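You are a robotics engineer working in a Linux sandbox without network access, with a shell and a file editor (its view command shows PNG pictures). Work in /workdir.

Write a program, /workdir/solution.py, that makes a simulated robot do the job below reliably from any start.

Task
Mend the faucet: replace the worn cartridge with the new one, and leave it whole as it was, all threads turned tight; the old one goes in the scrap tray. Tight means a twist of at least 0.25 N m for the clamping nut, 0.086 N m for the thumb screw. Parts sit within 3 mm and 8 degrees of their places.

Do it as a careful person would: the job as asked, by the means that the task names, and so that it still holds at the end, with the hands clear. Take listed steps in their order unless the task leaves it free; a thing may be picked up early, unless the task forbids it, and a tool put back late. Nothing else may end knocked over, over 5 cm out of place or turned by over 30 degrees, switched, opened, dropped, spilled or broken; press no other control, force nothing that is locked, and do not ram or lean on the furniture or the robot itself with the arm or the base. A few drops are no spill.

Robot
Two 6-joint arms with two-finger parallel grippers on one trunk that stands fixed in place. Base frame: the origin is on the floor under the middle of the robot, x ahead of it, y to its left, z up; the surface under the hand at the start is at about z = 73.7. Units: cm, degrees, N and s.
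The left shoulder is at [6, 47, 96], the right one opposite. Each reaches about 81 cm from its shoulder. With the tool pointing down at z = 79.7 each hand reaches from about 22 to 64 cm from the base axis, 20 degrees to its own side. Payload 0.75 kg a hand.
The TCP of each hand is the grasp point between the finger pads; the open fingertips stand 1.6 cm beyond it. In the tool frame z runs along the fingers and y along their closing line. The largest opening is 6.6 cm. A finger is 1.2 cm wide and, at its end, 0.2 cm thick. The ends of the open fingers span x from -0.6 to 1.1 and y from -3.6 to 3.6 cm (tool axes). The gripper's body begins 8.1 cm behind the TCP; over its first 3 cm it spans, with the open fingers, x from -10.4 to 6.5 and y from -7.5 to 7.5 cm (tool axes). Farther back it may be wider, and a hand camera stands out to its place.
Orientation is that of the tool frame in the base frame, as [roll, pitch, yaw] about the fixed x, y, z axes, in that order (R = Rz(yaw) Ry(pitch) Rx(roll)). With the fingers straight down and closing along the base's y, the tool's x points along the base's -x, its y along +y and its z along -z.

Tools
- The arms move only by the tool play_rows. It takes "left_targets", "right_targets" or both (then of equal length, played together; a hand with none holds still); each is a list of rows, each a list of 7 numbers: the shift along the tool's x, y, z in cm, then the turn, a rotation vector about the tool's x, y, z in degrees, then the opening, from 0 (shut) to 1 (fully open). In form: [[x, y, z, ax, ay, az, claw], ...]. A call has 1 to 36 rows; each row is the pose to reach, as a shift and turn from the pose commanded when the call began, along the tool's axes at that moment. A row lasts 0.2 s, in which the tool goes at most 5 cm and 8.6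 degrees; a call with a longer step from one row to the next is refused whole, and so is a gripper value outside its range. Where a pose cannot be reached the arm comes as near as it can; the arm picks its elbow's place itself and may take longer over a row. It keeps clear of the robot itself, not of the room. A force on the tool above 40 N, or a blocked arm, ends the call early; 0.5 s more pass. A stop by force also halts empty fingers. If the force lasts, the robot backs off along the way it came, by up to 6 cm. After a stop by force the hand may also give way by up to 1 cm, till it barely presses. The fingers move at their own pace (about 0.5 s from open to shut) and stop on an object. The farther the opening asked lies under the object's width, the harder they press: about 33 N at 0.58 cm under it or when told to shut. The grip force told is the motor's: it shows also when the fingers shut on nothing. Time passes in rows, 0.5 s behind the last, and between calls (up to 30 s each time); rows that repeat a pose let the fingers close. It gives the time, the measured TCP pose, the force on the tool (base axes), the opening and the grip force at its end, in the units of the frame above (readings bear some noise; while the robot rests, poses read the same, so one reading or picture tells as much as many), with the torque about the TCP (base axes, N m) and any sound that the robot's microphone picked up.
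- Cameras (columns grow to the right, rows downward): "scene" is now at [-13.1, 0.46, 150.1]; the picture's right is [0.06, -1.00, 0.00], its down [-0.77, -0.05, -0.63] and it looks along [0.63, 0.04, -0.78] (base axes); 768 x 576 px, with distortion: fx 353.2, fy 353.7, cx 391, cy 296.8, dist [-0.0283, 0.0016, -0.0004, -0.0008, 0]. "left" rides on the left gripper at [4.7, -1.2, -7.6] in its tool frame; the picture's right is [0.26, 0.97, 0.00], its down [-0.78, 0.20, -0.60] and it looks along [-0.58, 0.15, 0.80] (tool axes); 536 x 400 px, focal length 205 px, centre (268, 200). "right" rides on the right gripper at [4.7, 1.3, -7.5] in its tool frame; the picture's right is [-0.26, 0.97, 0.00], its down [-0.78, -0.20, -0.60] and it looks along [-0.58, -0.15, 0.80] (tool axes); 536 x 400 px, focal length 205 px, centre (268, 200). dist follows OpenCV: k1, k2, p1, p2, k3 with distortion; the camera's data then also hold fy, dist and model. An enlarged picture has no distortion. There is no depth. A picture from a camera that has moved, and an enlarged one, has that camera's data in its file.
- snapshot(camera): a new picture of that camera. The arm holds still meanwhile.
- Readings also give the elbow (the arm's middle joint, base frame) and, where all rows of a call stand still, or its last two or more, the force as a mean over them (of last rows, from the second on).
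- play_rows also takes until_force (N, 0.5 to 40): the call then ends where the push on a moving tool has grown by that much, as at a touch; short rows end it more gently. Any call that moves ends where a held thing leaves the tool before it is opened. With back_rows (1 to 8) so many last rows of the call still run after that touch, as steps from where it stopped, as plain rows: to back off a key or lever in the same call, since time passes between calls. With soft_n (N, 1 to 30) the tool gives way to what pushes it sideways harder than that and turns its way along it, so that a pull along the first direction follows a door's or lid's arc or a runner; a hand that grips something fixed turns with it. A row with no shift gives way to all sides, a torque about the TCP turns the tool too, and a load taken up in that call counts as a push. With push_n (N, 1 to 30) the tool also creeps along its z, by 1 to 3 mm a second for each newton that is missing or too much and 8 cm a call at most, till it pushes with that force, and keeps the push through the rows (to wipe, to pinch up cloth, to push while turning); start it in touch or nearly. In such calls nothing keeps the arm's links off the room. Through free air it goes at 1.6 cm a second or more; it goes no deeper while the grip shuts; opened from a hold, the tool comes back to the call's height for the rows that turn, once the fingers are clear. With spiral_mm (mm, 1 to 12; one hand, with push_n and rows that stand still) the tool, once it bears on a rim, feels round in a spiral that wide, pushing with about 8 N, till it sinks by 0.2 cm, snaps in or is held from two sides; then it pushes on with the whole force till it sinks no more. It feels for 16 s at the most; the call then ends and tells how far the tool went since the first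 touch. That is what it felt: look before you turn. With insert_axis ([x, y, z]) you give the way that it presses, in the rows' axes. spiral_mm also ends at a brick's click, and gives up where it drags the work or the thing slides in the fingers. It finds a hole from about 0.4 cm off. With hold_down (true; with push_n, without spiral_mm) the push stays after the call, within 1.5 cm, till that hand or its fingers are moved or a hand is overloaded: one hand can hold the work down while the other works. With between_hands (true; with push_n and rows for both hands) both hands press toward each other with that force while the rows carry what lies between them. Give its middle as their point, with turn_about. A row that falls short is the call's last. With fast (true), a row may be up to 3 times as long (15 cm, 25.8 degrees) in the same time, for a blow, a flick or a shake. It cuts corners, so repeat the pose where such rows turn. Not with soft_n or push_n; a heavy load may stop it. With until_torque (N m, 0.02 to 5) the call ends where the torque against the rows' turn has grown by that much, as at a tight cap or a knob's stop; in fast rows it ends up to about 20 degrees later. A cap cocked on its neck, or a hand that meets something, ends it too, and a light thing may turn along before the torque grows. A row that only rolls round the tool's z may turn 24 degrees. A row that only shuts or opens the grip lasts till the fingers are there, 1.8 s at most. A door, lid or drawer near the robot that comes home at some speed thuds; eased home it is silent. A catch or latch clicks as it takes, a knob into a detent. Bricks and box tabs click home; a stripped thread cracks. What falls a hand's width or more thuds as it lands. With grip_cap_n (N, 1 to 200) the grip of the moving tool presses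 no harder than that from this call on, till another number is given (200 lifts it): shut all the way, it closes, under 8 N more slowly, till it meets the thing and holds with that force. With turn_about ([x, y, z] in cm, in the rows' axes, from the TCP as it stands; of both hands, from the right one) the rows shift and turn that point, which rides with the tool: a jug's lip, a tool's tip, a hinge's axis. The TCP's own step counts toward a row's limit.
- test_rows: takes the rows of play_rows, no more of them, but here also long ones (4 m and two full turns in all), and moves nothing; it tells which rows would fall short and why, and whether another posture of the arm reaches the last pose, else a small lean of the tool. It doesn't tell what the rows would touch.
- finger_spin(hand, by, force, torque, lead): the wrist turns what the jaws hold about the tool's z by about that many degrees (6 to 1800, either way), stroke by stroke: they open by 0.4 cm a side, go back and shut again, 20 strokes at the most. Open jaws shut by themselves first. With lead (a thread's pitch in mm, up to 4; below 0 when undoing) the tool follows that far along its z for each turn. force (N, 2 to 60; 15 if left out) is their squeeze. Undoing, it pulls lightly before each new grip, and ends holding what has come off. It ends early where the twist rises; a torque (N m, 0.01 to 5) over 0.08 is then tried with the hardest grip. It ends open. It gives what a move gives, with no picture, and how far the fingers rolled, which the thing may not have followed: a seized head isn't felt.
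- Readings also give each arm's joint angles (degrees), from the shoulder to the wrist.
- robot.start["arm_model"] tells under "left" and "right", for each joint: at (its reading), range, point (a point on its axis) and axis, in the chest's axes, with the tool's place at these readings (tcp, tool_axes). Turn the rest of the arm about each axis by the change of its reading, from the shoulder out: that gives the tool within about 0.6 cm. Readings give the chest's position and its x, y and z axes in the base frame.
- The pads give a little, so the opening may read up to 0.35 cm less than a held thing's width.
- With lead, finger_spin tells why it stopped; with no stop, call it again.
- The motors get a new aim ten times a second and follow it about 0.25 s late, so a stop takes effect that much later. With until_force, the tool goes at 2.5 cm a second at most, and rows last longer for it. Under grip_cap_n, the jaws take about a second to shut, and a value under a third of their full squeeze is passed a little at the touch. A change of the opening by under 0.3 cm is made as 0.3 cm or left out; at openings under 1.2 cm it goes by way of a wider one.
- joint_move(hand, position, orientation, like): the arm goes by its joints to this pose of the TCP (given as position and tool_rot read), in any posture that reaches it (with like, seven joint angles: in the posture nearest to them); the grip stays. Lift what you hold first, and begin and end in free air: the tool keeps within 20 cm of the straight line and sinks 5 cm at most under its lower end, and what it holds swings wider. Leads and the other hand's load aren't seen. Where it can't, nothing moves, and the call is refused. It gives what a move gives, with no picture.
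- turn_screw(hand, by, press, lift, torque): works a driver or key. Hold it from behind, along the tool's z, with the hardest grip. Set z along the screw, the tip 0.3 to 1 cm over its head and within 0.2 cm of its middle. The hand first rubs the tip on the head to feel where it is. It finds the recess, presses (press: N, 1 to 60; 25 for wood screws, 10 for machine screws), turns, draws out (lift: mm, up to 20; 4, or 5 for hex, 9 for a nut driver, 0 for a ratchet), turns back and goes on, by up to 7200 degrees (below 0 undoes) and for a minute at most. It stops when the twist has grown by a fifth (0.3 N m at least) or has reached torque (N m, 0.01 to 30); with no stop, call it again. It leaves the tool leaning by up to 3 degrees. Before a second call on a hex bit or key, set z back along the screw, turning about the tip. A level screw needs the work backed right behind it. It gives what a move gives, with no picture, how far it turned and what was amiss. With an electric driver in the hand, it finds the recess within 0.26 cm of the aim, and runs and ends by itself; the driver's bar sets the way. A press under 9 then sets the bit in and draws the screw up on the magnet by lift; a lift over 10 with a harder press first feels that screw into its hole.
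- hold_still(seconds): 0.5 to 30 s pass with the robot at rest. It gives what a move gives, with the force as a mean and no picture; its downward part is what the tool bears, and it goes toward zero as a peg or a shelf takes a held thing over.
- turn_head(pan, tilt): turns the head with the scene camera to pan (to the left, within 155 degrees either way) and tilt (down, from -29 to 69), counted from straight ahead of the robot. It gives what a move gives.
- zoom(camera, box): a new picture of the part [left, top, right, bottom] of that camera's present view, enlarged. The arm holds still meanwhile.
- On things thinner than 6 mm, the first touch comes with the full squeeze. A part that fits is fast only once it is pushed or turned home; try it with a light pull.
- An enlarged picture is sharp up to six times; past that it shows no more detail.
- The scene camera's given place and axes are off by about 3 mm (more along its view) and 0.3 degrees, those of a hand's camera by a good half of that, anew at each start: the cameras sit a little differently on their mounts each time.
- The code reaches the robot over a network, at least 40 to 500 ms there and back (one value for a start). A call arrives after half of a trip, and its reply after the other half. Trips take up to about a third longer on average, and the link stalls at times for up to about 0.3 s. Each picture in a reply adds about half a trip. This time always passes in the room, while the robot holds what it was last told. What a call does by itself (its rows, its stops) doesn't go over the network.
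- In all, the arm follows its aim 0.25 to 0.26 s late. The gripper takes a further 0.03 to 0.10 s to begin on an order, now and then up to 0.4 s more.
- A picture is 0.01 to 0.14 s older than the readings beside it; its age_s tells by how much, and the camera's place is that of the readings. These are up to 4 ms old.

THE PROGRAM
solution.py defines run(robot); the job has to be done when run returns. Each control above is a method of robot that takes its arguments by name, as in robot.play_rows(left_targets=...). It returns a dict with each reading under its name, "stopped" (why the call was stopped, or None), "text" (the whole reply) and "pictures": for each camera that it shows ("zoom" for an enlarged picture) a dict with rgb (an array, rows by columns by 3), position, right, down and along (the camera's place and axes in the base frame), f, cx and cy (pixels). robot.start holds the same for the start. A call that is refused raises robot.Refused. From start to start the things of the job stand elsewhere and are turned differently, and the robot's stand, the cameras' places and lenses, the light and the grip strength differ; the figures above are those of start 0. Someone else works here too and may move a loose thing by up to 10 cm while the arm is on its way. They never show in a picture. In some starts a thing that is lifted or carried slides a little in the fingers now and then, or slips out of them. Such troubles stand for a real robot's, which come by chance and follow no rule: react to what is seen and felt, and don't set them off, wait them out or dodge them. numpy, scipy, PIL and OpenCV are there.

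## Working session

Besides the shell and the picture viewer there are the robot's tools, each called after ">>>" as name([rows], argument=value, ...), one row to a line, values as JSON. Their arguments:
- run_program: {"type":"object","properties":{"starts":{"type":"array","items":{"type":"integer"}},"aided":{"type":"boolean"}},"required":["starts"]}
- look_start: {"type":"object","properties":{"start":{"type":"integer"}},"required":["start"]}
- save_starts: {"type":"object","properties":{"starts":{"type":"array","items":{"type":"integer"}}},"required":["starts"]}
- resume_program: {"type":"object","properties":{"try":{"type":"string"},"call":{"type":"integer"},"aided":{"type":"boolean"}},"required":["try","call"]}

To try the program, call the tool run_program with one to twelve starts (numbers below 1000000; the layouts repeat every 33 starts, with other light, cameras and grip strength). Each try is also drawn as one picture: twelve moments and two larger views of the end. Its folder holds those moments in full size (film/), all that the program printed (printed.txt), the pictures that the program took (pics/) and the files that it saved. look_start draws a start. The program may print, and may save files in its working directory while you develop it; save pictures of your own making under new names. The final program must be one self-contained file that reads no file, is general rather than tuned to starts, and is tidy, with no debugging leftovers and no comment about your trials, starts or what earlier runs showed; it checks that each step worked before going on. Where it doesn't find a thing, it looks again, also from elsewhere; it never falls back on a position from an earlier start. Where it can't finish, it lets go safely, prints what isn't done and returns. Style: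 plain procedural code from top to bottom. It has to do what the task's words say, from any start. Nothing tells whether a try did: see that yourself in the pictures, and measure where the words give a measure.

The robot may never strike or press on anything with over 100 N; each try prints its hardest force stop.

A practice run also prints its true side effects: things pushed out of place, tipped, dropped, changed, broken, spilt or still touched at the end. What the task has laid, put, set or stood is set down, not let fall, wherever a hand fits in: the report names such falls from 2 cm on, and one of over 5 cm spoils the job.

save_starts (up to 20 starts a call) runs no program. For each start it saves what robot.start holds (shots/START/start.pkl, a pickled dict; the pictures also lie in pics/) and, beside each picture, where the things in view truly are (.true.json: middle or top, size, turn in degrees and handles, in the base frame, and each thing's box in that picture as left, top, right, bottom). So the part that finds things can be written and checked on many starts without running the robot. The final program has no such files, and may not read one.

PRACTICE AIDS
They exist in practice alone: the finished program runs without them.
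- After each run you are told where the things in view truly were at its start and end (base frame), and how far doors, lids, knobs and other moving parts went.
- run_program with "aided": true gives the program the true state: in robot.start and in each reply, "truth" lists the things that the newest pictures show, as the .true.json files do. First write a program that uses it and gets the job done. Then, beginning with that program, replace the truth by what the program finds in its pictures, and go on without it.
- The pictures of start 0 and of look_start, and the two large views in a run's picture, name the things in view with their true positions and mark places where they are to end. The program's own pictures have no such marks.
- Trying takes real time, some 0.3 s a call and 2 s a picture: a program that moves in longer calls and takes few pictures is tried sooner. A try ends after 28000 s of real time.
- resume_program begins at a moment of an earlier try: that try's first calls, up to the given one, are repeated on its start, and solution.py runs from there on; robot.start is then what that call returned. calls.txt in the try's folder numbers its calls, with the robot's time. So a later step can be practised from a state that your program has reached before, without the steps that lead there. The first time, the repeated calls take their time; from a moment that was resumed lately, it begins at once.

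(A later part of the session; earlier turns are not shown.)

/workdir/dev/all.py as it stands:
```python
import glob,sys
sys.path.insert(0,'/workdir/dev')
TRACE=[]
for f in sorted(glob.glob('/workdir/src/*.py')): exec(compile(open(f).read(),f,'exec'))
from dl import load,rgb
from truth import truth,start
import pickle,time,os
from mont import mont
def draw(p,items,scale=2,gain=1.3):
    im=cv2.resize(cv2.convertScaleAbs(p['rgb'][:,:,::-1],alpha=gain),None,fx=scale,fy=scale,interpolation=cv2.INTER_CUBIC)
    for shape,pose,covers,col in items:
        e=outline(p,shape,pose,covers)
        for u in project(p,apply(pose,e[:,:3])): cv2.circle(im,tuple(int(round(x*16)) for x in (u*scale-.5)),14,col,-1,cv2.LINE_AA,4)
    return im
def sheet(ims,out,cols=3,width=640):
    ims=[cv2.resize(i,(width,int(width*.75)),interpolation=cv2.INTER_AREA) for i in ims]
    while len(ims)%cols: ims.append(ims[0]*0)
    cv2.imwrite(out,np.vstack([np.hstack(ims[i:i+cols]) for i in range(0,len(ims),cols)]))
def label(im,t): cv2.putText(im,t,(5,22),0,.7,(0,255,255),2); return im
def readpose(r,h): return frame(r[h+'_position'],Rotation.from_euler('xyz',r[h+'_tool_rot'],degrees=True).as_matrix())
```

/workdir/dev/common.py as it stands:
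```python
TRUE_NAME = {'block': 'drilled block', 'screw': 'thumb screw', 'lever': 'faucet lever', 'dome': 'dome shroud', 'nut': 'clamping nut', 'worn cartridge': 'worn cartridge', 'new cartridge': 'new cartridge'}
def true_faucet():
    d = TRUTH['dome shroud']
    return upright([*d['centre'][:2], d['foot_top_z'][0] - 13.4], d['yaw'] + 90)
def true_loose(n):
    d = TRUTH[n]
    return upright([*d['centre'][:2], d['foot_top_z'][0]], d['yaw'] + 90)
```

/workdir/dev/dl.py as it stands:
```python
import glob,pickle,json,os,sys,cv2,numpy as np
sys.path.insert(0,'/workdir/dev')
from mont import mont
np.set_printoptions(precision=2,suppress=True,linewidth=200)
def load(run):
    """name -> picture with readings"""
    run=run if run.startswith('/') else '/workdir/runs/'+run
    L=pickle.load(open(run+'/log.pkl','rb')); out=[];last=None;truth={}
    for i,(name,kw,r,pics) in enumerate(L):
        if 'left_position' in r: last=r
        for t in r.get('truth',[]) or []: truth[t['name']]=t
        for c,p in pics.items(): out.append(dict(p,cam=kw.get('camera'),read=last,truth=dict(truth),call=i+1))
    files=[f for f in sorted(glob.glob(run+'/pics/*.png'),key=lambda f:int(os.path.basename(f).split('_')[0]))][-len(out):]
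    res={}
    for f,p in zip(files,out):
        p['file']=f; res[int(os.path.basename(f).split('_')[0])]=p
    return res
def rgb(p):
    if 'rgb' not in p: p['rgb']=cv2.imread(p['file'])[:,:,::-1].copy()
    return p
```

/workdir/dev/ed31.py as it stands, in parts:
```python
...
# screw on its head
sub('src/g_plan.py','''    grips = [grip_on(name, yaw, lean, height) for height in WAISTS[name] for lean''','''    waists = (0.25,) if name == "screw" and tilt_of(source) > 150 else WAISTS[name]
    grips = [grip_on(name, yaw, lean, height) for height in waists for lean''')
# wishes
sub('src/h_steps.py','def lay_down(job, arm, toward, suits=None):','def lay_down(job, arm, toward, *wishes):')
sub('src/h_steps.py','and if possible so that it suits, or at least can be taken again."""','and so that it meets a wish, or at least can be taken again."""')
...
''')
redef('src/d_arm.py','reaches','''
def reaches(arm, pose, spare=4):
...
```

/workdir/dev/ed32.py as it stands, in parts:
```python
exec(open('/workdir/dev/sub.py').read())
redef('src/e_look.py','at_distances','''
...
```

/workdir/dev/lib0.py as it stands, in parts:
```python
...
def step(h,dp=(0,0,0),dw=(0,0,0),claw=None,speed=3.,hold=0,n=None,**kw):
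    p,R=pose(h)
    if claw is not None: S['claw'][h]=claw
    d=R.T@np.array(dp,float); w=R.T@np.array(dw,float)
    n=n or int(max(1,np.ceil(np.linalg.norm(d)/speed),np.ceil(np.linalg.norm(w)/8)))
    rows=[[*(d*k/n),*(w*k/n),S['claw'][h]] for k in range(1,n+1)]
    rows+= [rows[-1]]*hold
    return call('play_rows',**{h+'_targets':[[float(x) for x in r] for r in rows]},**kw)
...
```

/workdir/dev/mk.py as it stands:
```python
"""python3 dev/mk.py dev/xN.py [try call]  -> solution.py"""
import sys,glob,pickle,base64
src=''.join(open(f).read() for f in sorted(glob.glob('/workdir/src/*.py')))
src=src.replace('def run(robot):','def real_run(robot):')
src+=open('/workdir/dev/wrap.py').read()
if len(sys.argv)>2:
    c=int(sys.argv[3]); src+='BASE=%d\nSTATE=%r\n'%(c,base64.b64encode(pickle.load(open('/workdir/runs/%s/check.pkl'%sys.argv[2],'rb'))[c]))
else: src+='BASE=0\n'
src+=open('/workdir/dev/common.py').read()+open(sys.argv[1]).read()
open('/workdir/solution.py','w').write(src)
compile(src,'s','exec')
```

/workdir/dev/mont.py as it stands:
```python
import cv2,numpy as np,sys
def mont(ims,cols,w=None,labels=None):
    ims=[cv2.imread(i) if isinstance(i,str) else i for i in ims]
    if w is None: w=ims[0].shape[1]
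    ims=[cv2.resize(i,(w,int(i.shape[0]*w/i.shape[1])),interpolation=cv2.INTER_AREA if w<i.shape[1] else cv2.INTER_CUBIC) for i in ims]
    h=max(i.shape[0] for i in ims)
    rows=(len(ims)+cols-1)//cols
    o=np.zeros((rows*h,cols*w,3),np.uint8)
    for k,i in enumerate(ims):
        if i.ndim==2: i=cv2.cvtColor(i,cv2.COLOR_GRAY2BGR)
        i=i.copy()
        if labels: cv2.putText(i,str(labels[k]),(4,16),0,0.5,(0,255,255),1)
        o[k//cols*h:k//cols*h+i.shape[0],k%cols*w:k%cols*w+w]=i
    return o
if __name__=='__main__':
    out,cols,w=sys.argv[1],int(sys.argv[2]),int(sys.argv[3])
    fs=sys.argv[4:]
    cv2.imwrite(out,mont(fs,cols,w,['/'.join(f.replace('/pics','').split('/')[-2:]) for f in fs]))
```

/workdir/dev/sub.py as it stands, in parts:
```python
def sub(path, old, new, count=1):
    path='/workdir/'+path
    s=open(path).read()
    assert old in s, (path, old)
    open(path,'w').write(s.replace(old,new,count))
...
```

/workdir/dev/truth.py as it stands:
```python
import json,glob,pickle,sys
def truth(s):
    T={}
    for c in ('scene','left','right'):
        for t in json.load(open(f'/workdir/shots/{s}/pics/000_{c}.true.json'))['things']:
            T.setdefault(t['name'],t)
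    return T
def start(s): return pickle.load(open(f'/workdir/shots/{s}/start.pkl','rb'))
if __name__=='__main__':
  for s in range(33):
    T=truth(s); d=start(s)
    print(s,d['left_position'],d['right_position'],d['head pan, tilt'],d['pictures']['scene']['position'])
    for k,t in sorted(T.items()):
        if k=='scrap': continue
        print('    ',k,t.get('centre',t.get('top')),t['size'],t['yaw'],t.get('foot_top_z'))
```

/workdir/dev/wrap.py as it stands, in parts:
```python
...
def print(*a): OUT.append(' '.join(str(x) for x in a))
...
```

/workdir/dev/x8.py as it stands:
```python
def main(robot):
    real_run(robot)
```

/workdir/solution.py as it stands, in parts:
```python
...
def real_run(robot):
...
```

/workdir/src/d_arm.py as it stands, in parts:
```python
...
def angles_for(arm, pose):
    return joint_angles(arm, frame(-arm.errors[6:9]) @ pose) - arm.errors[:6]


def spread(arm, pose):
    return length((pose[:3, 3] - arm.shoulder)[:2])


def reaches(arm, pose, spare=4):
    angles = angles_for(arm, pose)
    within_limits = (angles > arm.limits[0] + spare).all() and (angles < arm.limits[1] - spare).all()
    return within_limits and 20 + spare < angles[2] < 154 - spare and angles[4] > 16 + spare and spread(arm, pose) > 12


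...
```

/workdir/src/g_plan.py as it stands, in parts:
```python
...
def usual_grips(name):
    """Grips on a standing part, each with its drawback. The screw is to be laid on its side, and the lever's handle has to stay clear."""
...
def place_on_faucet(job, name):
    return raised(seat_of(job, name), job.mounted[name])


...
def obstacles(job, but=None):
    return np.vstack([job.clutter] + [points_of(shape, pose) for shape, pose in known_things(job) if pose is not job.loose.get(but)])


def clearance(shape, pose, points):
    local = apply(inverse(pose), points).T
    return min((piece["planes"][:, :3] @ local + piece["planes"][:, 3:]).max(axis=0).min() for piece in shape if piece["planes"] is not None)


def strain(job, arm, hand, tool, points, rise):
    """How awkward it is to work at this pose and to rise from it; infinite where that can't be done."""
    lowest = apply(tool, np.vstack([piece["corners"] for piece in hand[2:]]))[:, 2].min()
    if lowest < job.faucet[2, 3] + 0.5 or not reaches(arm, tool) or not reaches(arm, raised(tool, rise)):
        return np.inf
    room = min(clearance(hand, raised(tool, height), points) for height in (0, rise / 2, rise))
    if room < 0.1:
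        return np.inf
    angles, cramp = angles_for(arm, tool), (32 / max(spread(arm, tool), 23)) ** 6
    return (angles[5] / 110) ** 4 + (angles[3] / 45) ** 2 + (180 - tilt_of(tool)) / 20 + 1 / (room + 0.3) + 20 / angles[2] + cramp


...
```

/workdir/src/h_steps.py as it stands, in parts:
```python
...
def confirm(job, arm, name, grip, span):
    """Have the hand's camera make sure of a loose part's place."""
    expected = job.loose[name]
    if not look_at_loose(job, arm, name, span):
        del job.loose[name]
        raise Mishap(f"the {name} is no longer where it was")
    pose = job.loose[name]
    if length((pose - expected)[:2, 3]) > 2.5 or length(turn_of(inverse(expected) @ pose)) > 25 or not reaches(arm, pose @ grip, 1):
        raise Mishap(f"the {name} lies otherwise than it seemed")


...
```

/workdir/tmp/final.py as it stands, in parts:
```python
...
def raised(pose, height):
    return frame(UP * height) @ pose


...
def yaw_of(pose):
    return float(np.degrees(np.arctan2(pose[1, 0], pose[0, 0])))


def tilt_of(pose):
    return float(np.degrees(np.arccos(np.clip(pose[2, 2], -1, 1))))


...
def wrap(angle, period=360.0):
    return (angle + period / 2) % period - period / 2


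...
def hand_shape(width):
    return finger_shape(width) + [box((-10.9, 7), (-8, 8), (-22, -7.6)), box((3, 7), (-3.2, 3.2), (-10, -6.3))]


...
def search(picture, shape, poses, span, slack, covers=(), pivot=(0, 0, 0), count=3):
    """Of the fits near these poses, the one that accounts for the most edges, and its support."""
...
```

>>> run_program(starts=[333], aided=true)

```text
start 333: the program ran to its end; ended at 301 s after 171 calls; force stops 0; side effects: none; picture: runs/069_start333/film.png
truly, at the start (base frame, cm): new cartridge middle [42.6, 13.7, 76.8], turned -21.0 degrees; faucet lever middle [58.1, 4.1, 92.2], turned -137.0 degrees; dome shroud middle [60.4, 1.6, 88.6], turned -137.0 degrees; thumb screw middle [60.4, 1.6, 93.2], turned -137.0 degrees; scrap top [35.5, -18.6, 73.9], turned -47.0 degrees; scrap tray middle [35.5, -18.6, 74.9], turned -47.0 degrees
truly, at the end (base frame, cm): new cartridge middle [42.6, 13.7, 76.8], turned -21.0 degrees; faucet lever middle [58.1, 4.1, 92.0], turned -137.0 degrees; dome shroud middle [60.4, 1.6, 88.6], turned -137.0 degrees; thumb screw middle [53.8, 20.5, 74.3], turned 151.0 degrees; scrap top [35.5, -18.6, 73.9], turned -47.0 degrees; dehumidifier switch middle [20.6, -45.2, 72.7], turned to -0.0 degrees (shut 0.0, open 50.0)
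truly, parts that move: dehumidifier switch turns from 0 (shut) to 50 (open) degrees: -0 at the start, -0 to -0 on the way, -0 at the end
[34] MISHAP the fingers didn't get hold of the screw
STUCK the lever is out of reach
calls 171 pictures 19 real 240 s
```

```bash
cd /workdir && grep -v "down 0\|spots\|Trying\|match" runs/069_start333/dev.txt | cut -c1-170 | head -30; grep "sight\|checkpoint" runs/069_start333/dev.txt | tail -3; cat > dev/r1.py <<'EOF'
exec(open('/workdir/dev/all.py').read())
np.set_printoptions(precision=2, suppress=True, linewidth=200)
C=pickle.load(open('runs/069_start333/check.pkl','rb')); job=pickle.loads(C[max(C)]); arm=job.worker
print(job.faucet[:3,3],arm.errors,arm.links,arm.shoulder,spread(arm,job.faucet), arm.limits)
P=place_on_faucet(job,'lever'); pts=obstacles(job)
for d,g in usual_grips('lever'):
    if tilt_of(g)<140:
        a=angles_for(arm,P@g)
        if a[2]>0: print(round(180-tilt_of(g)),round(wrap(yaw_of(g)+180)),a,angles_for(arm,raised(P@g,3.2))[2],clearance(hand_shape(6),P@g,pts))
EOF
python3 dev/r1.py
```

```text
== checkpoint 2 survey new cartridge
faucet [0.3  0.49 0.33 0.56] [0.33 0.43 0.42 0.68]
leaflet 0.69
located new cartridge [43.17 13.53 73.87] tilt 1.556859933831635
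     true new cartridge [42.6, 13.7, 76.8] -21.0 0 [73.5, 80.1]
== checkpoint 13 remove screw
strokes screw 50 -17 33
   sight 0.63 [-0.64  0.5  -1.42  0.25  3.27 -1.54] [ 0.01  0.    0.   -0.06  0.13 -0.06]
   sight 0.61 [ 0.04  0.03  0.02 -0.09 -0.22 -0.18] [ 0.    0.   -0.   -0.03 -0.09 -0.08]
   sight 0.65 [ 0.18 -0.08 -0.05  0.18  0.46 -0.16] [ 0.06 -0.01 -0.06  0.09  0.18 -0.12]
   sight 0.69 [-0.28 -0.93  0.19  0.32 -0.96 -0.3 ] [-0.12 -0.2   0.04  0.09 -0.56  0.29]
[28] grasp screw t 48.4 [60.49  2.61 95.68] z [ 18.87 -39.44] yaw -64.6 F [5.44, -2.45, 0.85] T [-0.13, -0.26, 0.21] w 1.63 32.7
[29] turned 0.14 t 50.7 [59.62  1.61 95.47] z [ 41.72 -11.26] yaw -14.1 F [-19.3, 19.8, 0.0] T [-0.39, 0.0, -0.18] w 1.67 32.6
     true thumb screw [60.4, 1.6, 93.2] -90.0 0 [91.9, 94.4]
[33] grasp screw t 56.8 [60.5   2.77 96.64] z [ 18.65 -39.89] yaw -64.6 F [-15.94, 11.49, 2.32] T [0.13, 0.31, -0.18] w 0.0 22.4
[34] MISHAP the fingers didn't get hold of the screw
== checkpoint 34 remove screw
   seat screw 0.79 [-0.01  0.    0.01] [-0.43  0.08 -0.  ] [0.79 0.79 0.79 0.13 0.1  0.28 0.28 0.27 0.27 0.09 0.06 0.06 0.06 0.07 0.03 0.07]
     true thumb screw [60.4, 1.6, 93.2] -122.0 0 [91.9, 94.4]
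strokes screw 58 -22 38
   sight 0.70 [ 0.08  1.03 -0.02  0.17 -0.7   1.5 ] [ 0.06  0.04  0.   -0.02 -0.14  0.35]
[46] grasp screw t 83.6 [60.28  2.33 95.97] z [ 16.59 -45.69] yaw -70.0 F [1.53, -0.63, 3.76] T [-0.02, 0.1, -0.24] w 1.67 32.7
[47] turned 0.31 t 86.2 [59.62  1.52 96.06] z [47.69 -8.7 ] yaw -8.2 F [-12.8, 15.3, -0.2] T [-0.44, -0.01, -0.25] w 1.67 33.4
     true thumb screw [60.4, 1.6, 93.2] -63.0 0 [91.9, 94.4]
[52] grasp screw t 93.3 [60.33  2.28 96.08] z [ 16.59 -45.7 ] yaw -70.0 F [-12.88, 6.81, 0.26] T [0.04, -0.08, 0.03] w 1.63 32.8
[53] turned 0.47 t 95.9 [59.63  1.52 96.13] z [47.76 -8.66] yaw -8.5 F [-12.0, 14.8, -0.3] T [-0.37, 0.01, -0.29] w 1.67 33.4
     true thumb screw [60.4, 1.6, 93.2] -1.0 0 [92.0, 94.5]
[58] grasp screw t 103.3 [60.31  2.3  96.17] z [ 16.44 -45.65] yaw -70.4 F [-16.09, 8.65, 0.16] T [0.14, -0.22, 0.18] w 1.63 32.9
[59] turned 0.64 t 105.8 [59.64  1.51 96.19] z [47.78 -8.47] yaw -7.8 F [-13.4, 17.1, 0.3] T [-0.41, 0.01, -0.25] w 1.63 33.4
     true thumb screw [60.4, 1.6, 93.2] 66.0 0 [92.0, 94.5]
   sight 0.70 [ 0.08  1.03 -0.02  0.17 -0.7   1.5 ] [ 0.06  0.04  0.   -0.02 -0.14  0.35]
   sight 0.57 [-0.22 -0.03 -0.   -0.63 -0.65  0.33] [-0.13 -0.01 -0.01 -0.49 -0.47  0.25]
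== checkpoint 170 remove lever
[60.57  1.5  74.34] [-1.24 -1.07  1.01  1.39 -3.94 -4.06 -0.32  0.42  0.27  0.22  0.04 -0.18  0.03 -0.11 -0.03] [30.58 30.   19.97] [ 6.   46.98 96.03] 71.03179271712294 [[-175.02 -182.84   -9.1  -174.94 -105.12 -175.03]
 [ 174.98   -8.84  166.9   175.06  125.88  174.97]]
44 -22 [-31.63 -11.51   1.4  -28.82  69.16  44.79] -1.0116917795172733 0.5766689299688892
44 22 [-42.19 -24.65  27.22  15.5   50.05 -20.65] 20.81031797992079 0.6284236819597089
```

```bash
cd /workdir && python3 - <<'EOF'
exec(open('/workdir/dev/sub.py').read())
sub('src/d_arm.py','20 + spare < angles[2]','12 + 3 * spare < angles[2]')
sub('src/h_steps.py','pose @ grip, 1)','pose @ grip, 2)')
sub('src/g_plan.py','not reaches(arm, raised(tool, rise))','not reaches(arm, raised(tool, rise), 2)')
EOF
python3 dev/mk.py dev/x25.py 069_start333 170 2>/dev/null || { cat > dev/x25.py <<'EOF'
def main(robot):
    global new_job
    new_job = restore
    real_run(robot)
EOF
python3 dev/mk.py dev/x25.py 069_start333 170; }; sed -n 30,34p runs/069_start333/calls.txt | cut -c1-200; python3 - <<'EOF'
import pickle
L=pickle.load(open('/workdir/runs/069_start333/log.pkl','rb'))
for i in range(27,34): print(i+1,L[i][0],L[i][2]['left_position'],L[i][2]['left_tool_rot'],L[i][2]['left_joint angles'],[l for l in L[i][2]['text'].split('\n') if 'reach' in l])
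EOF
```

```text
30 51.9 s play_rows
31 53.2 s play_rows
32 55.5 s play_rows
33 56.8 s play_rows
34 58.2 s play_rows
28 play_rows [60.19, 3.0, 94.69] [-179.8, 47.3, 111.4] [31.8, 53.0, 0.0, 39.0, 33.9, 52.5, -49.2] []
29 play_rows [60.2, 3.11, 94.37] [175.6, 45.9, 163.1] [45.8, 52.9, 0.0, 39.2, -31.6, 52.2, 42.4] []
30 play_rows [60.19, 3.13, 94.38] [175.7, 45.4, 163.1] [45.7, 53.1, 0.0, 38.6, -30.8, 52.7, 41.6] []
31 play_rows [60.2, 3.11, 94.45] [175.6, 45.5, 162.9] [45.7, 53.0, 0.0, 38.6, -30.8, 52.6, 41.5] []
32 play_rows [59.92, 2.66, 95.17] [-179.7, 47.7, 110.8] [32.0, 53.0, 0.0, 38.3, 34.3, 53.1, -49.4] []
33 play_rows [60.19, 3.17, 95.65] [-179.5, 47.8, 111.3] [31.5, 52.6, 0.0, 38.1, 34.3, 53.6, -49.3] []
34 play_rows [59.83, 2.66, 95.22] [-179.3, 47.5, 110.9] [32.0, 53.0, 0.0, 38.1, 34.4, 53.6, -49.4] []
```

>>> resume_program(try="069_start333", call=170, aided=true)

```text
start 333: the program ran to its end; ended at 1574 s after 717 calls; force stops 0; side effects: none; picture: runs/070_start333/film.png
truly, at the start (base frame, cm): new cartridge middle [42.6, 13.7, 76.8], turned -21.0 degrees; faucet lever middle [58.1, 4.1, 92.2], turned -137.0 degrees; dome shroud middle [60.4, 1.6, 88.6], turned -137.0 degrees; thumb screw middle [60.4, 1.6, 93.2], turned -137.0 degrees; scrap top [35.5, -18.6, 73.9], turned -47.0 degrees; scrap tray middle [35.5, -18.6, 74.9], turned -47.0 degrees
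truly, at the end (base frame, cm): faucet lever middle [58.2, 4.2, 92.2], turned -138.0 degrees; dome shroud middle [60.4, 1.6, 88.6], turned -139.0 degrees; thumb screw middle [60.4, 1.6, 93.2], turned 2.0 degrees; worn cartridge middle [35.5, -19.0, 77.2], turned -150.0 degrees; scrap top [35.5, -18.6, 73.9], turned -47.0 degrees; dehumidifier switch middle [20.6, -45.2, 72.7], turned to -0.0 degrees (shut 0.0, open 50.0)
truly, parts that move: dehumidifier switch turns from 0 (shut) to 50 (open) degrees: -0 at the start, -0 to -0 on the way, -0 at the end
calls 717 pictures 61 real 1119 s
```

```bash
cd /workdir && python3 dev/mk.py dev/x8.py
```

```text
(no output)
```

>>> run_program(starts=[2101,2011,2085,2013,2005,2127,2063,2051,2125,2004,2033,2073], aided=true)

```text
start 2101: the program ran to its end; ended at 839 s after 521 calls; force stops 0; side effects: none; picture: runs/071_start2101/film.png
truly, at the start (base frame, cm): new cartridge middle [34.9, -2.5, 76.5], turned 93.0 degrees; faucet lever middle [31.7, 19.7, 91.9], turned -86.0 degrees; dome shroud middle [35.1, 20.0, 88.4], turned -86.0 degrees; thumb screw middle [35.1, 20.0, 92.9], turned -86.0 degrees; scrap top [35.5, -12.1, 73.6], turned 4.0 degrees; dehumidifier switch middle [47.0, -40.3, 72.4], turned to -0.0 degrees (shut 0.0, open 50.0); humidity dial middle [49.3, -63.2, 72.2], turned to 0.0 degrees (shut 0.0, open 180.0)
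truly, at the end (base frame, cm): faucet lever middle [31.7, 19.8, 91.9], turned -88.0 degrees; dome shroud middle [35.1, 20.0, 88.4], turned -82.0 degrees; thumb screw middle [35.1, 20.0, 92.9], turned 116.0 degrees; worn cartridge middle [36.0, -12.3, 76.9], turned -149.0 degrees; scrap top [35.5, -12.1, 73.6], turned 4.0 degrees; drilled block middle [18.6, 38.8, 74.3], turned -86.0 degrees; dehumidifier switch middle [47.0, -40.3, 72.4], turned to -0.0 degrees (shut 0.0, open 50.0)
truly, parts that move: dehumidifier switch turns from 0 (shut) to 50 (open) degrees: -0 at the start, -0 to -0 on the way, -0 at the end; humidity dial turns from 0 (shut) to 180 (open) degrees: 0 at the start, 0 to 0 on the way, 0 at the end
calls 521 pictures 76 real 871 s

start 2011: the program ran to its end; ended at 954 s after 555 calls; force stops 0; side effects: none; picture: runs/071_start2011/film.png
truly, at the start (base frame, cm): new cartridge middle [31.7, 4.3, 76.6], turned 110.0 degrees; faucet lever middle [41.4, 14.0, 92.1], turned -99.0 degrees; dome shroud middle [44.7, 13.4, 88.5], turned -99.0 degrees; thumb screw middle [44.7, 13.4, 93.1], turned -99.0 degrees; scrap top [37.4, -17.8, 73.7], turned -9.0 degrees; drilled block middle [33.2, 35.6, 74.4], turned -99.0 degrees; scrap tray middle [37.4, -17.8, 74.7], turned -9.0 degrees
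truly, at the end (base frame, cm): faucet lever middle [41.4, 14.0, 92.1], turned -101.0 degrees; dome shroud middle [44.7, 13.4, 88.5], turned -96.0 degrees; thumb screw middle [44.7, 13.4, 93.1], turned -47.0 degrees; worn cartridge middle [37.7, -18.1, 77.1], turned -150.0 degrees; scrap top [37.4, -17.8, 73.7], turned -9.0 degrees; drilled block middle [33.2, 35.6, 74.4], turned -99.0 degrees
truly, parts that move: dehumidifier switch turns from 0 (shut) to 50 (open) degrees: -0 at the start, -0 to -0 on the way, -0 at the end
[242] MISHAP the nut is no longer where it was
calls 555 pictures 80 real 930 s

start 2085: the program ran to its end; ended at 919 s after 498 calls; force stops 0; side effects: none; picture: runs/071_start2085/film.png
truly, at the start (base frame, cm): new cartridge middle [34.0, -4.4, 78.2], turned 153.0 degrees; faucet lever middle [36.9, 7.5, 93.6], turned -104.0 degrees; dome shroud middle [40.2, 6.6, 90.0], turned -104.0 degrees; thumb screw middle [40.2, 6.6, 94.6], turned -104.0 degrees; scrap top [27.7, -17.4, 75.3], turned -52.0 degrees; scrap tray middle [27.7, -17.4, 76.3], turned -52.0 degrees; drilled block middle [30.6, 29.7, 76.0], turned -104.0 degrees; leaflet middle [59.4, -22.6, 88.1], turned -97.0 degrees
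truly, at the end (base frame, cm): faucet lever middle [36.9, 7.3, 93.6], turned -102.0 degrees; dome shroud middle [40.2, 6.6, 90.0], turned -105.0 degrees; thumb screw middle [40.2, 6.6, 94.6], turned 144.0 degrees; worn cartridge middle [28.4, -17.9, 78.6], turned -179.0 degrees; scrap top [27.7, -17.4, 75.3], turned -52.0 degrees; dehumidifier switch middle [32.3, -54.3, 74.1], turned to -0.0 degrees (shut 0.0, open 50.0); drilled block middle [30.6, 29.7, 76.0], turned -104.0 degrees
truly, parts that move: dehumidifier switch turns from 0 (shut) to 50 (open) degrees: -0 at the start, -0 to -0 on the way, -0 at the end
calls 498 pictures 76 real 865 s

start 2013: the program ran to its end; ended at 1072 s after 538 calls; force stops 0; side effects: none; picture: runs/071_start2013/film.png
truly, at the start (base frame, cm): new cartridge middle [34.5, 5.7, 77.7], turned -55.0 degrees; faucet lever middle [45.5, 13.3, 93.1], turned -96.0 degrees; dome shroud middle [48.8, 13.0, 89.5], turned -96.0 degrees; thumb screw middle [48.8, 13.0, 94.1], turned -96.0 degrees; scrap top [43.5, -11.4, 74.8], turned 138.0 degrees; scrap tray middle [43.5, -11.4, 75.8], turned 138.0 degrees; drilled block middle [36.0, 34.4, 75.5], turned -96.0 degrees
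truly, at the end (base frame, cm): faucet lever middle [45.5, 13.4, 93.1], turned -97.0 degrees; dome shroud middle [48.8, 13.0, 89.5], turned -91.0 degrees; thumb screw middle [48.8, 13.0, 94.1], turned 135.0 degrees; worn cartridge middle [44.0, -11.7, 78.1], turned -149.0 degrees; scrap top [43.5, -11.4, 74.8], turned 138.0 degrees; drilled block middle [36.0, 34.4, 75.5], turned -96.0 degrees; dehumidifier switch middle [49.8, -48.5, 73.6], turned to -0.0 degrees (shut 0.0, open 50.0)
truly, parts that move: dehumidifier switch turns from 0 (shut) to 50 (open) degrees: -0 at the start, -0 to -0 on the way, -0 at the end
[262] MISHAP the nut slipped out of the fingers
calls 538 pictures 82 real 997 s

start 2005: the program ran to its end; ended at 1199 s after 657 calls; force stops 0; side effects: none; picture: runs/071_start2005/film.png
truly, at the start (base frame, cm): new cartridge middle [32.3, -0.7, 76.7], turned -124.0 degrees; faucet lever middle [46.1, 6.7, 92.1], turned -91.0 degrees; dome shroud middle [49.4, 6.7, 88.6], turned -91.0 degrees; thumb screw middle [49.4, 6.7, 93.1], turned -91.0 degrees; scrap top [46.9, -25.3, 73.8], turned -1.0 degrees
truly, at the end (base frame, cm): faucet lever middle [46.0, 6.7, 92.1], turned -91.0 degrees; dome shroud middle [49.4, 6.7, 88.6], turned -88.0 degrees; thumb screw middle [49.4, 6.7, 93.1], turned -47.0 degrees; worn cartridge middle [47.4, -24.8, 77.1], turned -91.0 degrees; scrap top [46.9, -25.3, 73.8], turned -1.0 degrees; drilled block middle [34.7, 26.9, 74.5], turned -91.0 degrees
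truly, parts that move: dehumidifier switch turns from 0 (shut) to 50 (open) degrees: -0 at the start, -0 to -0 on the way, -0 at the end
calls 657 pictures 83 real 1146 s

start 2127: the program ran to its end; ended at 1009 s after 511 calls; force stops 0; side effects: none; picture: runs/071_start2127/film.png
truly, at the start (base frame, cm): new cartridge middle [41.3, 3.6, 76.5], turned -23.0 degrees; faucet lever middle [32.7, 17.2, 92.0], turned -76.0 degrees; dome shroud middle [35.9, 18.0, 88.4], turned -76.0 degrees; thumb screw middle [35.9, 18.0, 92.9], turned -76.0 degrees; scrap top [37.7, -10.6, 73.6], turned 72.0 degrees; scrap tray middle [37.7, -10.6, 74.6], turned 72.0 degrees; leaflet middle [61.8, 0.3, 86.5], turned -89.0 degrees; drilled block middle [16.5, 33.7, 74.3], turned -76.0 degrees
truly, at the end (base frame, cm): faucet lever middle [32.7, 17.2, 92.0], turned -77.0 degrees; dome shroud middle [35.9, 18.0, 88.4], turned -72.0 degrees; thumb screw middle [35.9, 18.0, 92.9], turned -167.0 degrees; worn cartridge middle [38.5, -10.7, 76.9], turned -45.0 degrees; scrap top [37.7, -10.6, 73.6], turned 72.0 degrees; drilled block middle [16.5, 33.7, 74.3], turned -76.0 degrees
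truly, parts that move: dehumidifier switch turns from 0 (shut) to 50 (open) degrees: -0 at the start, -0 to -0 on the way, -0 at the end
calls 511 pictures 77 real 955 s

start 2063: the program ran to its end; ended at 831 s after 491 calls; force stops 0; side effects: none; picture: runs/071_start2063/film.png
truly, at the start (base frame, cm): new cartridge middle [24.8, 9.7, 77.8], turned 178.0 degrees; faucet lever middle [35.4, 19.1, 93.2], turned -90.0 degrees; dome shroud middle [38.7, 19.1, 89.6], turned -90.0 degrees; thumb screw middle [38.7, 19.1, 94.2], turned -90.0 degrees; scrap top [36.5, -12.9, 74.9], turned 0.0 degrees; scrap tray middle [36.5, -12.9, 75.9], turned 0.0 degrees; drilled block middle [23.8, 39.2, 75.6], turned -90.0 degrees; leaflet middle [58.2, -4.5, 87.7], turned -96.0 degrees
truly, at the end (base frame, cm): faucet lever middle [35.3, 19.1, 93.2], turned -90.0 degrees; dome shroud middle [38.7, 19.1, 89.6], turned -67.0 degrees; thumb screw middle [38.7, 19.1, 94.2], turned -21.0 degrees; worn cartridge middle [37.2, -12.9, 78.2], turned -149.0 degrees; scrap top [36.5, -12.9, 74.9], turned 0.0 degrees; drilled block middle [23.8, 39.2, 75.6], turned -90.0 degrees; dehumidifier switch middle [45.8, -41.9, 73.7], turned to -0.0 degrees (shut 0.0, open 50.0); humidity dial middle [46.3, -64.9, 73.5], turned to 0.0 degrees (shut 0.0, open 180.0)
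truly, parts that move: dehumidifier switch turns from 0 (shut) to 50 (open) degrees: -0 at the start, -0 to -0 on the way, -0 at the end; humidity dial turns from 0 (shut) to 180 (open) degrees: 0 at the start, 0 to 0 on the way, 0 at the end
[332] MISHAP the dome is no longer where it was
calls 491 pictures 80 real 810 s

start 2051: the program ran to its end; ended at 947 s after 532 calls; force stops 0; side effects: none; picture: runs/071_start2051/film.png
truly, at the start (base frame, cm): new cartridge middle [32.2, -7.7, 76.4], turned 66.0 degrees; faucet lever middle [31.9, 12.9, 91.8], turned -80.0 degrees; dome shroud middle [35.2, 13.5, 88.3], turned -80.0 degrees; thumb screw middle [35.2, 13.5, 92.8], turned -80.0 degrees; scrap top [39.0, -18.3, 73.5], turned 10.0 degrees; scrap tray middle [39.0, -18.3, 74.5], turned 10.0 degrees; leaflet middle [57.3, 2.5, 86.4], turned -79.0 degrees; drilled block middle [16.9, 30.5, 74.2], turned -80.0 degrees
truly, at the end (base frame, cm): faucet lever middle [31.9, 12.9, 91.8], turned -81.0 degrees; dome shroud middle [35.2, 13.5, 88.3], turned -75.0 degrees; thumb screw middle [35.2, 13.5, 92.8], turned 158.0 degrees; worn cartridge middle [39.4, -18.2, 76.8], turned -75.0 degrees; scrap top [39.0, -18.3, 73.5], turned 10.0 degrees; drilled block middle [16.9, 30.5, 74.2], turned -80.0 degrees; dehumidifier switch middle [53.4, -45.1, 72.3], turned to -0.0 degrees (shut 0.0, open 50.0)
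truly, parts that move: dehumidifier switch turns from 0 (shut) to 50 (open) degrees: -0 at the start, -0 to -0 on the way, -0 at the end
calls 532 pictures 83 real 911 s

start 2125: the program ran to its end; ended at 879 s after 477 calls; force stops 0; side effects: none; picture: runs/071_start2125/film.png
truly, at the start (base frame, cm): new cartridge middle [41.4, 4.7, 76.5], turned -124.0 degrees; faucet lever middle [39.9, 18.2, 91.9], turned -94.0 degrees; dome shroud middle [43.2, 18.0, 88.3], turned -94.0 degrees; thumb screw middle [43.2, 18.0, 92.9], turned -94.0 degrees; scrap top [39.1, -13.9, 73.6], turned -4.0 degrees; scrap tray middle [39.1, -13.9, 74.6], turned -4.0 degrees; drilled block middle [29.5, 38.9, 74.3], turned -94.0 degrees
truly, at the end (base frame, cm): faucet lever middle [39.8, 18.1, 91.9], turned -94.0 degrees; dome shroud middle [43.2, 18.0, 88.3], turned -92.0 degrees; thumb screw middle [43.2, 18.0, 92.9], turned -4.0 degrees; worn cartridge middle [39.7, -13.6, 76.9], turned -151.0 degrees; scrap top [39.1, -13.9, 73.6], turned -4.0 degrees; drilled block middle [29.5, 38.9, 74.3], turned -94.0 degrees; dehumidifier switch middle [46.7, -43.4, 72.4], turned to -0.0 degrees (shut 0.0, open 50.0)
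truly, parts that move: dehumidifier switch turns from 0 (shut) to 50 (open) degrees: -0 at the start, -0 to -0 on the way, -0 at the end
calls 477 pictures 76 real 826 s

start 2004: the program ran to its end; ended at 1058 s after 553 calls; force stops 0; side effects: none; picture: runs/071_start2004/film.png
truly, at the start (base frame, cm): new cartridge middle [38.5, -0.8, 77.2], turned 149.0 degrees; faucet lever middle [41.4, 15.4, 92.7], turned -82.0 degrees; dome shroud middle [44.7, 15.9, 89.1], turned -82.0 degrees; thumb screw middle [44.7, 15.9, 93.6], turned -82.0 degrees; scrap top [47.1, -16.1, 74.3], turned 8.0 degrees; drilled block middle [27.1, 33.6, 75.0], turned -82.0 degrees; scrap tray middle [47.1, -16.1, 75.3], turned 8.0 degrees
truly, at the end (base frame, cm): faucet lever middle [41.4, 15.4, 92.7], turned -83.0 degrees; dome shroud middle [44.7, 15.9, 89.1], turned -79.0 degrees; thumb screw middle [44.7, 15.9, 93.6], turned 167.0 degrees; worn cartridge middle [47.1, -15.8, 77.6], turned -75.0 degrees; scrap top [47.1, -16.1, 74.3], turned 8.0 degrees; drilled block middle [27.1, 33.6, 75.0], turned -82.0 degrees
truly, parts that move: dehumidifier switch turns from 0 (shut) to 50 (open) degrees: -0 at the start, -0 to -0 on the way, -0 at the end
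calls 553 pictures 83 real 962 s

start 2033: the program ran to its end; ended at 1079 s after 577 calls; force stops 0; side effects: none; picture: runs/071_start2033/film.png
truly, at the start (base frame, cm): new cartridge middle [47.0, -29.3, 77.8], turned -155.0 degrees; faucet lever middle [46.3, -10.3, 93.2], turned -135.0 degrees; dome shroud middle [48.7, -12.6, 89.7], turned -135.0 degrees; thumb screw middle [48.7, -12.6, 94.2], turned -135.0 degrees; scrap top [25.3, -29.4, 74.9], turned 66.0 degrees; leaflet middle [59.5, -37.0, 87.8], turned -136.0 degrees; scrap tray middle [25.3, -29.4, 75.9], turned 66.0 degrees; drilled block middle [52.2, 12.2, 75.6], turned -135.0 degrees
truly, at the end (base frame, cm): faucet lever middle [46.3, -10.2, 93.2], turned -135.0 degrees; dome shroud middle [48.7, -12.6, 89.8], turned -127.0 degrees; thumb screw middle [48.7, -12.6, 94.2], turned 116.0 degrees; worn cartridge middle [25.5, -29.2, 78.2], turned -179.0 degrees; scrap top [25.3, -29.4, 74.9], turned 66.0 degrees; scrap tray middle [25.3, -29.4, 75.9], turned 66.0 degrees; leaflet middle [59.5, -37.0, 87.8], turned -136.0 degrees
[375] MISHAP the dome is no longer where it was
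calls 577 pictures 81 real 1018 s

start 2073: the program ran to its end; ended at 1480 s after 799 calls; force stops 0; side effects: none; picture: runs/071_start2073/film.png
truly, at the start (base frame, cm): new cartridge middle [31.8, -15.1, 76.7], turned -12.0 degrees; faucet lever middle [43.3, 4.5, 92.1], turned -101.0 degrees; dome shroud middle [46.6, 3.8, 88.5], turned -101.0 degrees; thumb screw middle [46.6, 3.8, 93.1], turned -101.0 degrees; scrap top [42.2, -19.6, 73.8], turned 92.0 degrees; scrap tray middle [42.2, -19.6, 74.8], turned 92.0 degrees; leaflet middle [64.7, -24.6, 86.6], turned -99.0 degrees
truly, at the end (base frame, cm): faucet lever middle [43.2, 4.2, 92.1], turned -97.0 degrees; dome shroud middle [46.6, 3.8, 88.5], turned -97.0 degrees; thumb screw middle [46.6, 3.8, 93.1], turned 44.0 degrees; worn cartridge middle [43.0, -19.4, 77.1], turned -134.0 degrees; scrap top [42.2, -19.6, 73.8], turned 92.0 degrees; dehumidifier switch middle [42.2, -57.5, 72.6], turned to -0.0 degrees (shut 0.0, open 50.0); drilled block middle [35.7, 26.3, 74.5], turned -101.0 degrees
truly, parts that move: dehumidifier switch turns from 0 (shut) to 50 (open) degrees: -0 at the start, -0 to -0 on the way, -0 at the end
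[272] MISHAP the worn cartridge slipped out of the fingers
[301] MISHAP the worn cartridge has swung round in the fingers
calls 799 pictures 110 real 1440 s
```

```bash
cd /workdir && cat > dev/st2.py <<'EOF'
import sys,glob,re,numpy as np
for d in sorted(glob.glob('/workdir/runs/%s_*'%sys.argv[1])):
    L=open(d+'/dev.txt').read().split('\n'); out=[]; step=''; tw={}; ins={}; yaws={}
    for i,l in enumerate(L):
        if l.startswith('== check'): step=l.split(' ',3)[3]
        m=re.search(r'twist (-?[\d.]+)',l)
        if m:
            tw.setdefault(step[8:],[]).append(float(m[1]))
            y=re.search(r'\] (-?[\d.]+) ',L[i+1]) if 'true' in L[i+1] else None
            if y: yaws.setdefault(step[8:],[]).append(float(y[1]))
        m=re.match(r'   insert (.*) (\d+) ',l)
        if m: ins[m[1][:3]]=ins.get(m[1][:3],0)+1
    sg=[float(l.split()[1]) for l in L if l.startswith('   sight 0')]
    lean=[l.split()[2] for l in L if l.startswith('strokes')][-2:]
    print(d[-9:],'lean',*lean,{k:(len(v),max(v[-12:])) for k,v in tw.items()},'ins',[f'{k}{v}' for k,v in ins.items() if v>1],'sight %.2f'%min(sg),'fail',sum('sight failed' in l for l in L),'hold %.2f'%min(float(re.search(r' (0\.\d\d) ',l)[1]) for l in L if l.startswith('   hold')),'seat',*[re.search(r' (0\.\d\d) \[ *\S+ +\S+ +(-?[\d.]+)',l).expand(r'\1/\2') for l in L if l.startswith('   seat')])
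EOF
python3 dev/st2.py 071; grep -B6 -A9 "\[262\] MISHAP" runs/071_start2013/dev.txt | grep -v "spots\|Trying" | cut -c1-150; grep -B5 -A16 "\[272\] MISHAP" runs/071_start2073/dev.txt | grep -v "spots\|Trying" | cut -c1-150
```

```text
start2004 lean 0 0 {'nut': (6, 0.562), 'screw': (1, 0.163)} ins [] sight 0.55 fail 0 hold 0.50 seat 0.61/0.14 0.71/0.5 0.65/0.03 0.59/-0.03 0.75/0.12 0.79/0.25
start2005 lean 18 18 {'nut': (12, 0.494), 'screw': (12, 0.175)} ins [] sight 0.64 fail 0 hold 0.54 seat 0.67/0.22 0.65/0.57 0.67/0.1 0.64/0.03 0.67/0.13 0.60/0.27
start2011 lean 0 0 {'nut': (8, 0.504), 'screw': (8, 0.18)} ins [] sight 0.55 fail 0 hold 0.46 seat 0.54/0.12 0.55/0.58 0.62/0.12 0.74/0.2 0.61/0.18 0.55/0.34
start2013 lean 0 0 {'nut': (2, 0.534), 'screw': (3, 0.156)} ins [] sight 0.58 fail 0 hold 0.51 seat 0.52/0.07 0.68/0.5 0.69/0.08 0.72/0.12 0.72/0.16 0.73/0.24
start2033 lean 0 10 {'nut': (5, 0.521), 'screw': (4, 0.161)} ins ['dom2'] sight 0.56 fail 0 hold 0.58 seat 0.64/0.08 0.55/0.54 0.58/0.14 0.81/0.17 0.65/0.06 0.62/0.17
start2051 lean 0 0 {'nut': (10, 0.493), 'screw': (1, 0.16)} ins [] sight 0.62 fail 0 hold 0.53 seat 0.59/0.19 0.59/0.67 0.63/0.17 0.72/-0.02 0.66/0.08 0.50/0.22
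start2063 lean 0 0 {'nut': (2, 0.507), 'screw': (2, 0.166)} ins [] sight 0.59 fail 0 hold 0.56 seat 0.66/0.16 0.66/0.59 0.61/0.12 0.78/0.15 0.68/0.14 0.65/0.25
start2073 lean 18 18 {'nut': (12, 0.525), 'screw': (12, 0.144)} ins [] sight 0.54 fail 1 hold 0.47 seat 0.70/0.18 0.66/0.57 0.65/0.14 0.75/0.17 0.69/0.17 0.57/0.31
start2085 lean 0 0 {'nut': (2, 0.45), 'screw': (1, 0.175)} ins [] sight 0.65 fail 0 hold 0.53 seat 0.68/0.17 0.63/0.65 0.60/0.19 0.78/0.21 0.71/0.2 0.54/0.34
start2101 lean 0 0 {'nut': (2, 0.46), 'screw': (12, 0.131)} ins [] sight 0.64 fail 0 hold 0.57 seat 0.59/-0.14 0.66/0.51 0.64/0.1 0.78/0.15 0.69/0.11 0.64/0.21
start2125 lean 0 0 {'nut': (2, 0.534), 'screw': (1, 0.171)} ins [] sight 0.56 fail 0 hold 0.46 seat 0.64/0.1 0.64/0.56 0.64/0.14 0.72/0.19 0.67/0.14 0.53/0.28
start2127 lean 0 0 {'nut': (2, 0.457), 'screw': (4, 0.187)} ins ['dom2'] sight 0.59 fail 0 hold 0.52 seat 0.67/0.13 0.66/0.57 0.65/0.11 0.76/-0.05 0.74/0.08 0.73/0.15
   loose nut 0.60 [31.56 23.02 74.09] change [-0.04 -0.   -0.09] [-0.09 -0.21  0.18]
[258] grasp nut t 523.4 [31.58 22.99 76.25] z [0.2  0.03] yaw 37.2 F [-3.77, 4.02, 3.21] T [-0.17, 0.0, 0.03] w 4.4 30.4
   hold nut 0.61 [-0.    0.01  2.17] change [-0.   -0.04  0.02] [ 0.2  -0.23  0.12]
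     true clamping nut [31.1, 23.0, 78.6] 142.0 0 [77.4, 79.9]
   [261] play_rows stopped in row 4 (left hand): the held thing left the tool; the commanded pose is now the  []
[262] MISHAP the nut slipped out of the fingers
== checkpoint 262 tighten nut
   match nut 0.69 [29.6  25.01 74.06]
located nut [29.6  25.01 74.06] tilt 0.7772466720927745
     true clamping nut [29.1, 24.8, 75.6] 153.0 0 [74.4, 76.9]
   loose nut 0.58 [29.45 24.63 74.17] change [-0.13 -0.36  0.11] [-0.02  0.04 -0.32]
   loose nut 0.58 [29.43 24.61 74.1 ] change [-0.03 -0.02 -0.08] [-0.09  0.02 -0.02]
[278] grasp nut t 559.0 [29.43 24.63 76.18] z [ 0.19 -0.04] yaw 20.3 F [-2.31, 2.81, 3.34] T [0.25, 0.32, 0.06] w 4.36 29.8
   hold nut 0.63 [0.02 0.01 2.07] change [ 0.    0.02 -0.01] [-0.27 -0.13  0.  ]
[268] grasp worn cartridge t 497.6 [29.65 12.29 80.32] z [-1.64 17.82] yaw 94.7 F [-6.29, -14.78, 3.77] T [0.24, -0.26, 0.02] w 0.92 33.2
   hold worn cartridge 0.51 [1.77 0.05 6.53] change [-0.07  0.03  0.05] [-0.99 -0.96 -1.34]
     true worn cartridge [29.7, 12.1, 78.7] -175.0 2 [75.4, 82.1]
   [271] play_rows stopped in row 13 (right hand): the held thing left the tool; the commanded pose is now th ['heard: thud']
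[272] MISHAP the worn cartridge slipped out of the fingers
== checkpoint 272 scrap worn cartridge
   match worn cartridge 0.56 [30.35  3.37 74.52]
   match worn cartridge 0.20 [33.58 23.36 74.61]
   match worn cartridge 0.21 [37.78 29.08 75.35]
   match worn cartridge 0.13 [53.29  9.87 79.34]
   match worn cartridge 0.46 [ 24.35 -42.3   75.27]
   match worn cartridge 0.20 [ 36.39 -23.03  74.18]
   match worn cartridge 0.17 [ 36.67 -23.71  75.89]
   match worn cartridge 0.43 [63.76 -2.63 75.8 ]
located worn cartridge [30.35  3.37 74.52] tilt 88.04934563334562
     true worn cartridge [29.9, 6.3, 74.9] -173.0 90 [72.6, 77.2]
   loose worn cartridge 0.56 [30.42  3.26 74.68] change [ 0.07 -0.11  0.17] [-0.79 -0.54 -0.79]
   loose worn cartridge 0.58 [30.43  3.34 74.77] change [0.01 0.08 0.09] [-0.29  1.28  0.08]
[296] grasp worn cartridge t 548.9 [29.54  9.36 75.81] z [  7.02 -13.26] yaw -84.3 F [0.86, -2.34, 1.62] T [-0.11, -0.16, -0.08] w 1.22 32.9
   hold worn cartridge 0.62 [-5.69  0.12  2.53] change [-0.05  0.09  0.03] [ 0.55 -0.52 -1.2 ]
```

```bash
cd /workdir && for s in 2101 2073 2011 2004; do echo "## $s"; awk '/checkpoint .* tighten screw/{f=1} f' runs/071_start$s/dev.txt | python3 -c "
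import sys,re
L=sys.stdin.read().split('\n'); o=[]
for i,l in enumerate(L):
    m=re.search(r'\] (in \d+|tight idle (\S+) twist \S+) .* yaw (\S+) F.* T (\[.*\]) w (\S+) (\S+)',l)
    if m:
        y=re.search(r'\] (-?[\d.]+) ',L[i+1])[1]
        o.append('%s hand %s Tz %s F%s true %s'%(m[1].replace('tight idle ','').replace('twist ',''),m[3],eval(m[4])[2],m[6],y))
print('\n'.join([x for x in o if x.startswith('in')][-2:]+[x for x in o if not x.startswith('in')]))"; done
```

```text
## 2101
in 288 hand -132.1 Tz 0.16 F9.8 true 157.0
in 108 hand -60.3 Tz 0.13 F10.2 true 134.0
0.063 0.047 hand 37.7 Tz 0.07 F32.5 true 132.0
0.063 0.077 hand 32.4 Tz 0.11 F32.8 true 131.0
0.063 0.077 hand 27.6 Tz 0.08 F32.8 true 129.0
0.063 0.077 hand 23.0 Tz 0.09 F32.6 true 126.0
0.063 0.107 hand 18.0 Tz 0.11 F32.8 true 122.0
0.063 0.131 hand 13.0 Tz 0.14 F32.8 true 120.0
0.063 0.131 hand 8.1 Tz 0.17 F33.4 true 119.0
0.063 0.131 hand 2.9 Tz 0.1 F32.5 true 119.0
0.063 0.131 hand -2.6 Tz 0.06 F33.0 true 118.0
0.063 0.131 hand -7.0 Tz 0.16 F33.4 true 118.0
0.063 0.131 hand -11.9 Tz 0.15 F33.1 true 117.0
0.063 0.131 hand -16.9 Tz 0.15 F33.2 true 116.0
## 2073
in 148 hand -96.7 Tz 0.17 F10.1 true 59.0
in 48 hand -44.8 Tz 0.09 F9.8 true 59.0
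0.030 0.090 hand -6.5 Tz 0.18 F32.8 true 54.0
0.030 0.118 hand -11.3 Tz 0.22 F32.4 true 49.0
0.030 0.118 hand -16.3 Tz 0.18 F32.8 true 45.0
0.030 0.118 hand -21.4 Tz 0.15 F33.1 true 45.0
0.030 0.118 hand -26.5 Tz 0.14 F33.7 true 45.0
0.030 0.118 hand -31.2 Tz 0.14 F32.7 true 45.0
0.030 0.144 hand -36.0 Tz 0.11 F33.1 true 45.0
0.030 0.144 hand -41.1 Tz 0.13 F32.7 true 44.0
0.030 0.144 hand -46.2 Tz 0.15 F33.0 true 44.0
0.030 0.144 hand -51.3 Tz 0.1 F33.0 true 44.0
0.030 0.144 hand -56.2 Tz 0.14 F33.0 true 44.0
0.030 0.144 hand -61.2 Tz 0.17 F33.0 true 44.0
## 2011
in 288 hand -131.0 Tz 0.1 F10.9 true -5.0
in 108 hand -58.4 Tz 0.15 F10.1 true -21.0
0.013 0.042 hand 38.7 Tz 0.03 F31.1 true -26.0
0.013 0.086 hand 33.8 Tz 0.08 F30.9 true -31.0
0.013 0.092 hand 29.0 Tz 0.08 F30.8 true -35.0
0.013 0.093 hand 24.0 Tz 0.08 F31.4 true -36.0
0.013 0.127 hand 19.3 Tz 0.09 F31.2 true -38.0
0.013 0.150 hand 14.3 Tz 0.13 F31.0 true -41.0
0.013 0.150 hand 9.3 Tz 0.14 F30.9 true -44.0
0.013 0.180 hand 4.6 Tz 0.11 F31.9 true -47.0
## 2004
in 288 hand -128.7 Tz 0.12 F9.7 true 180.0
in 108 hand -56.5 Tz 0.12 F10.3 true 172.0
0.017 0.163 hand 41.6 Tz 0.17 F32.7 true 167.0
```

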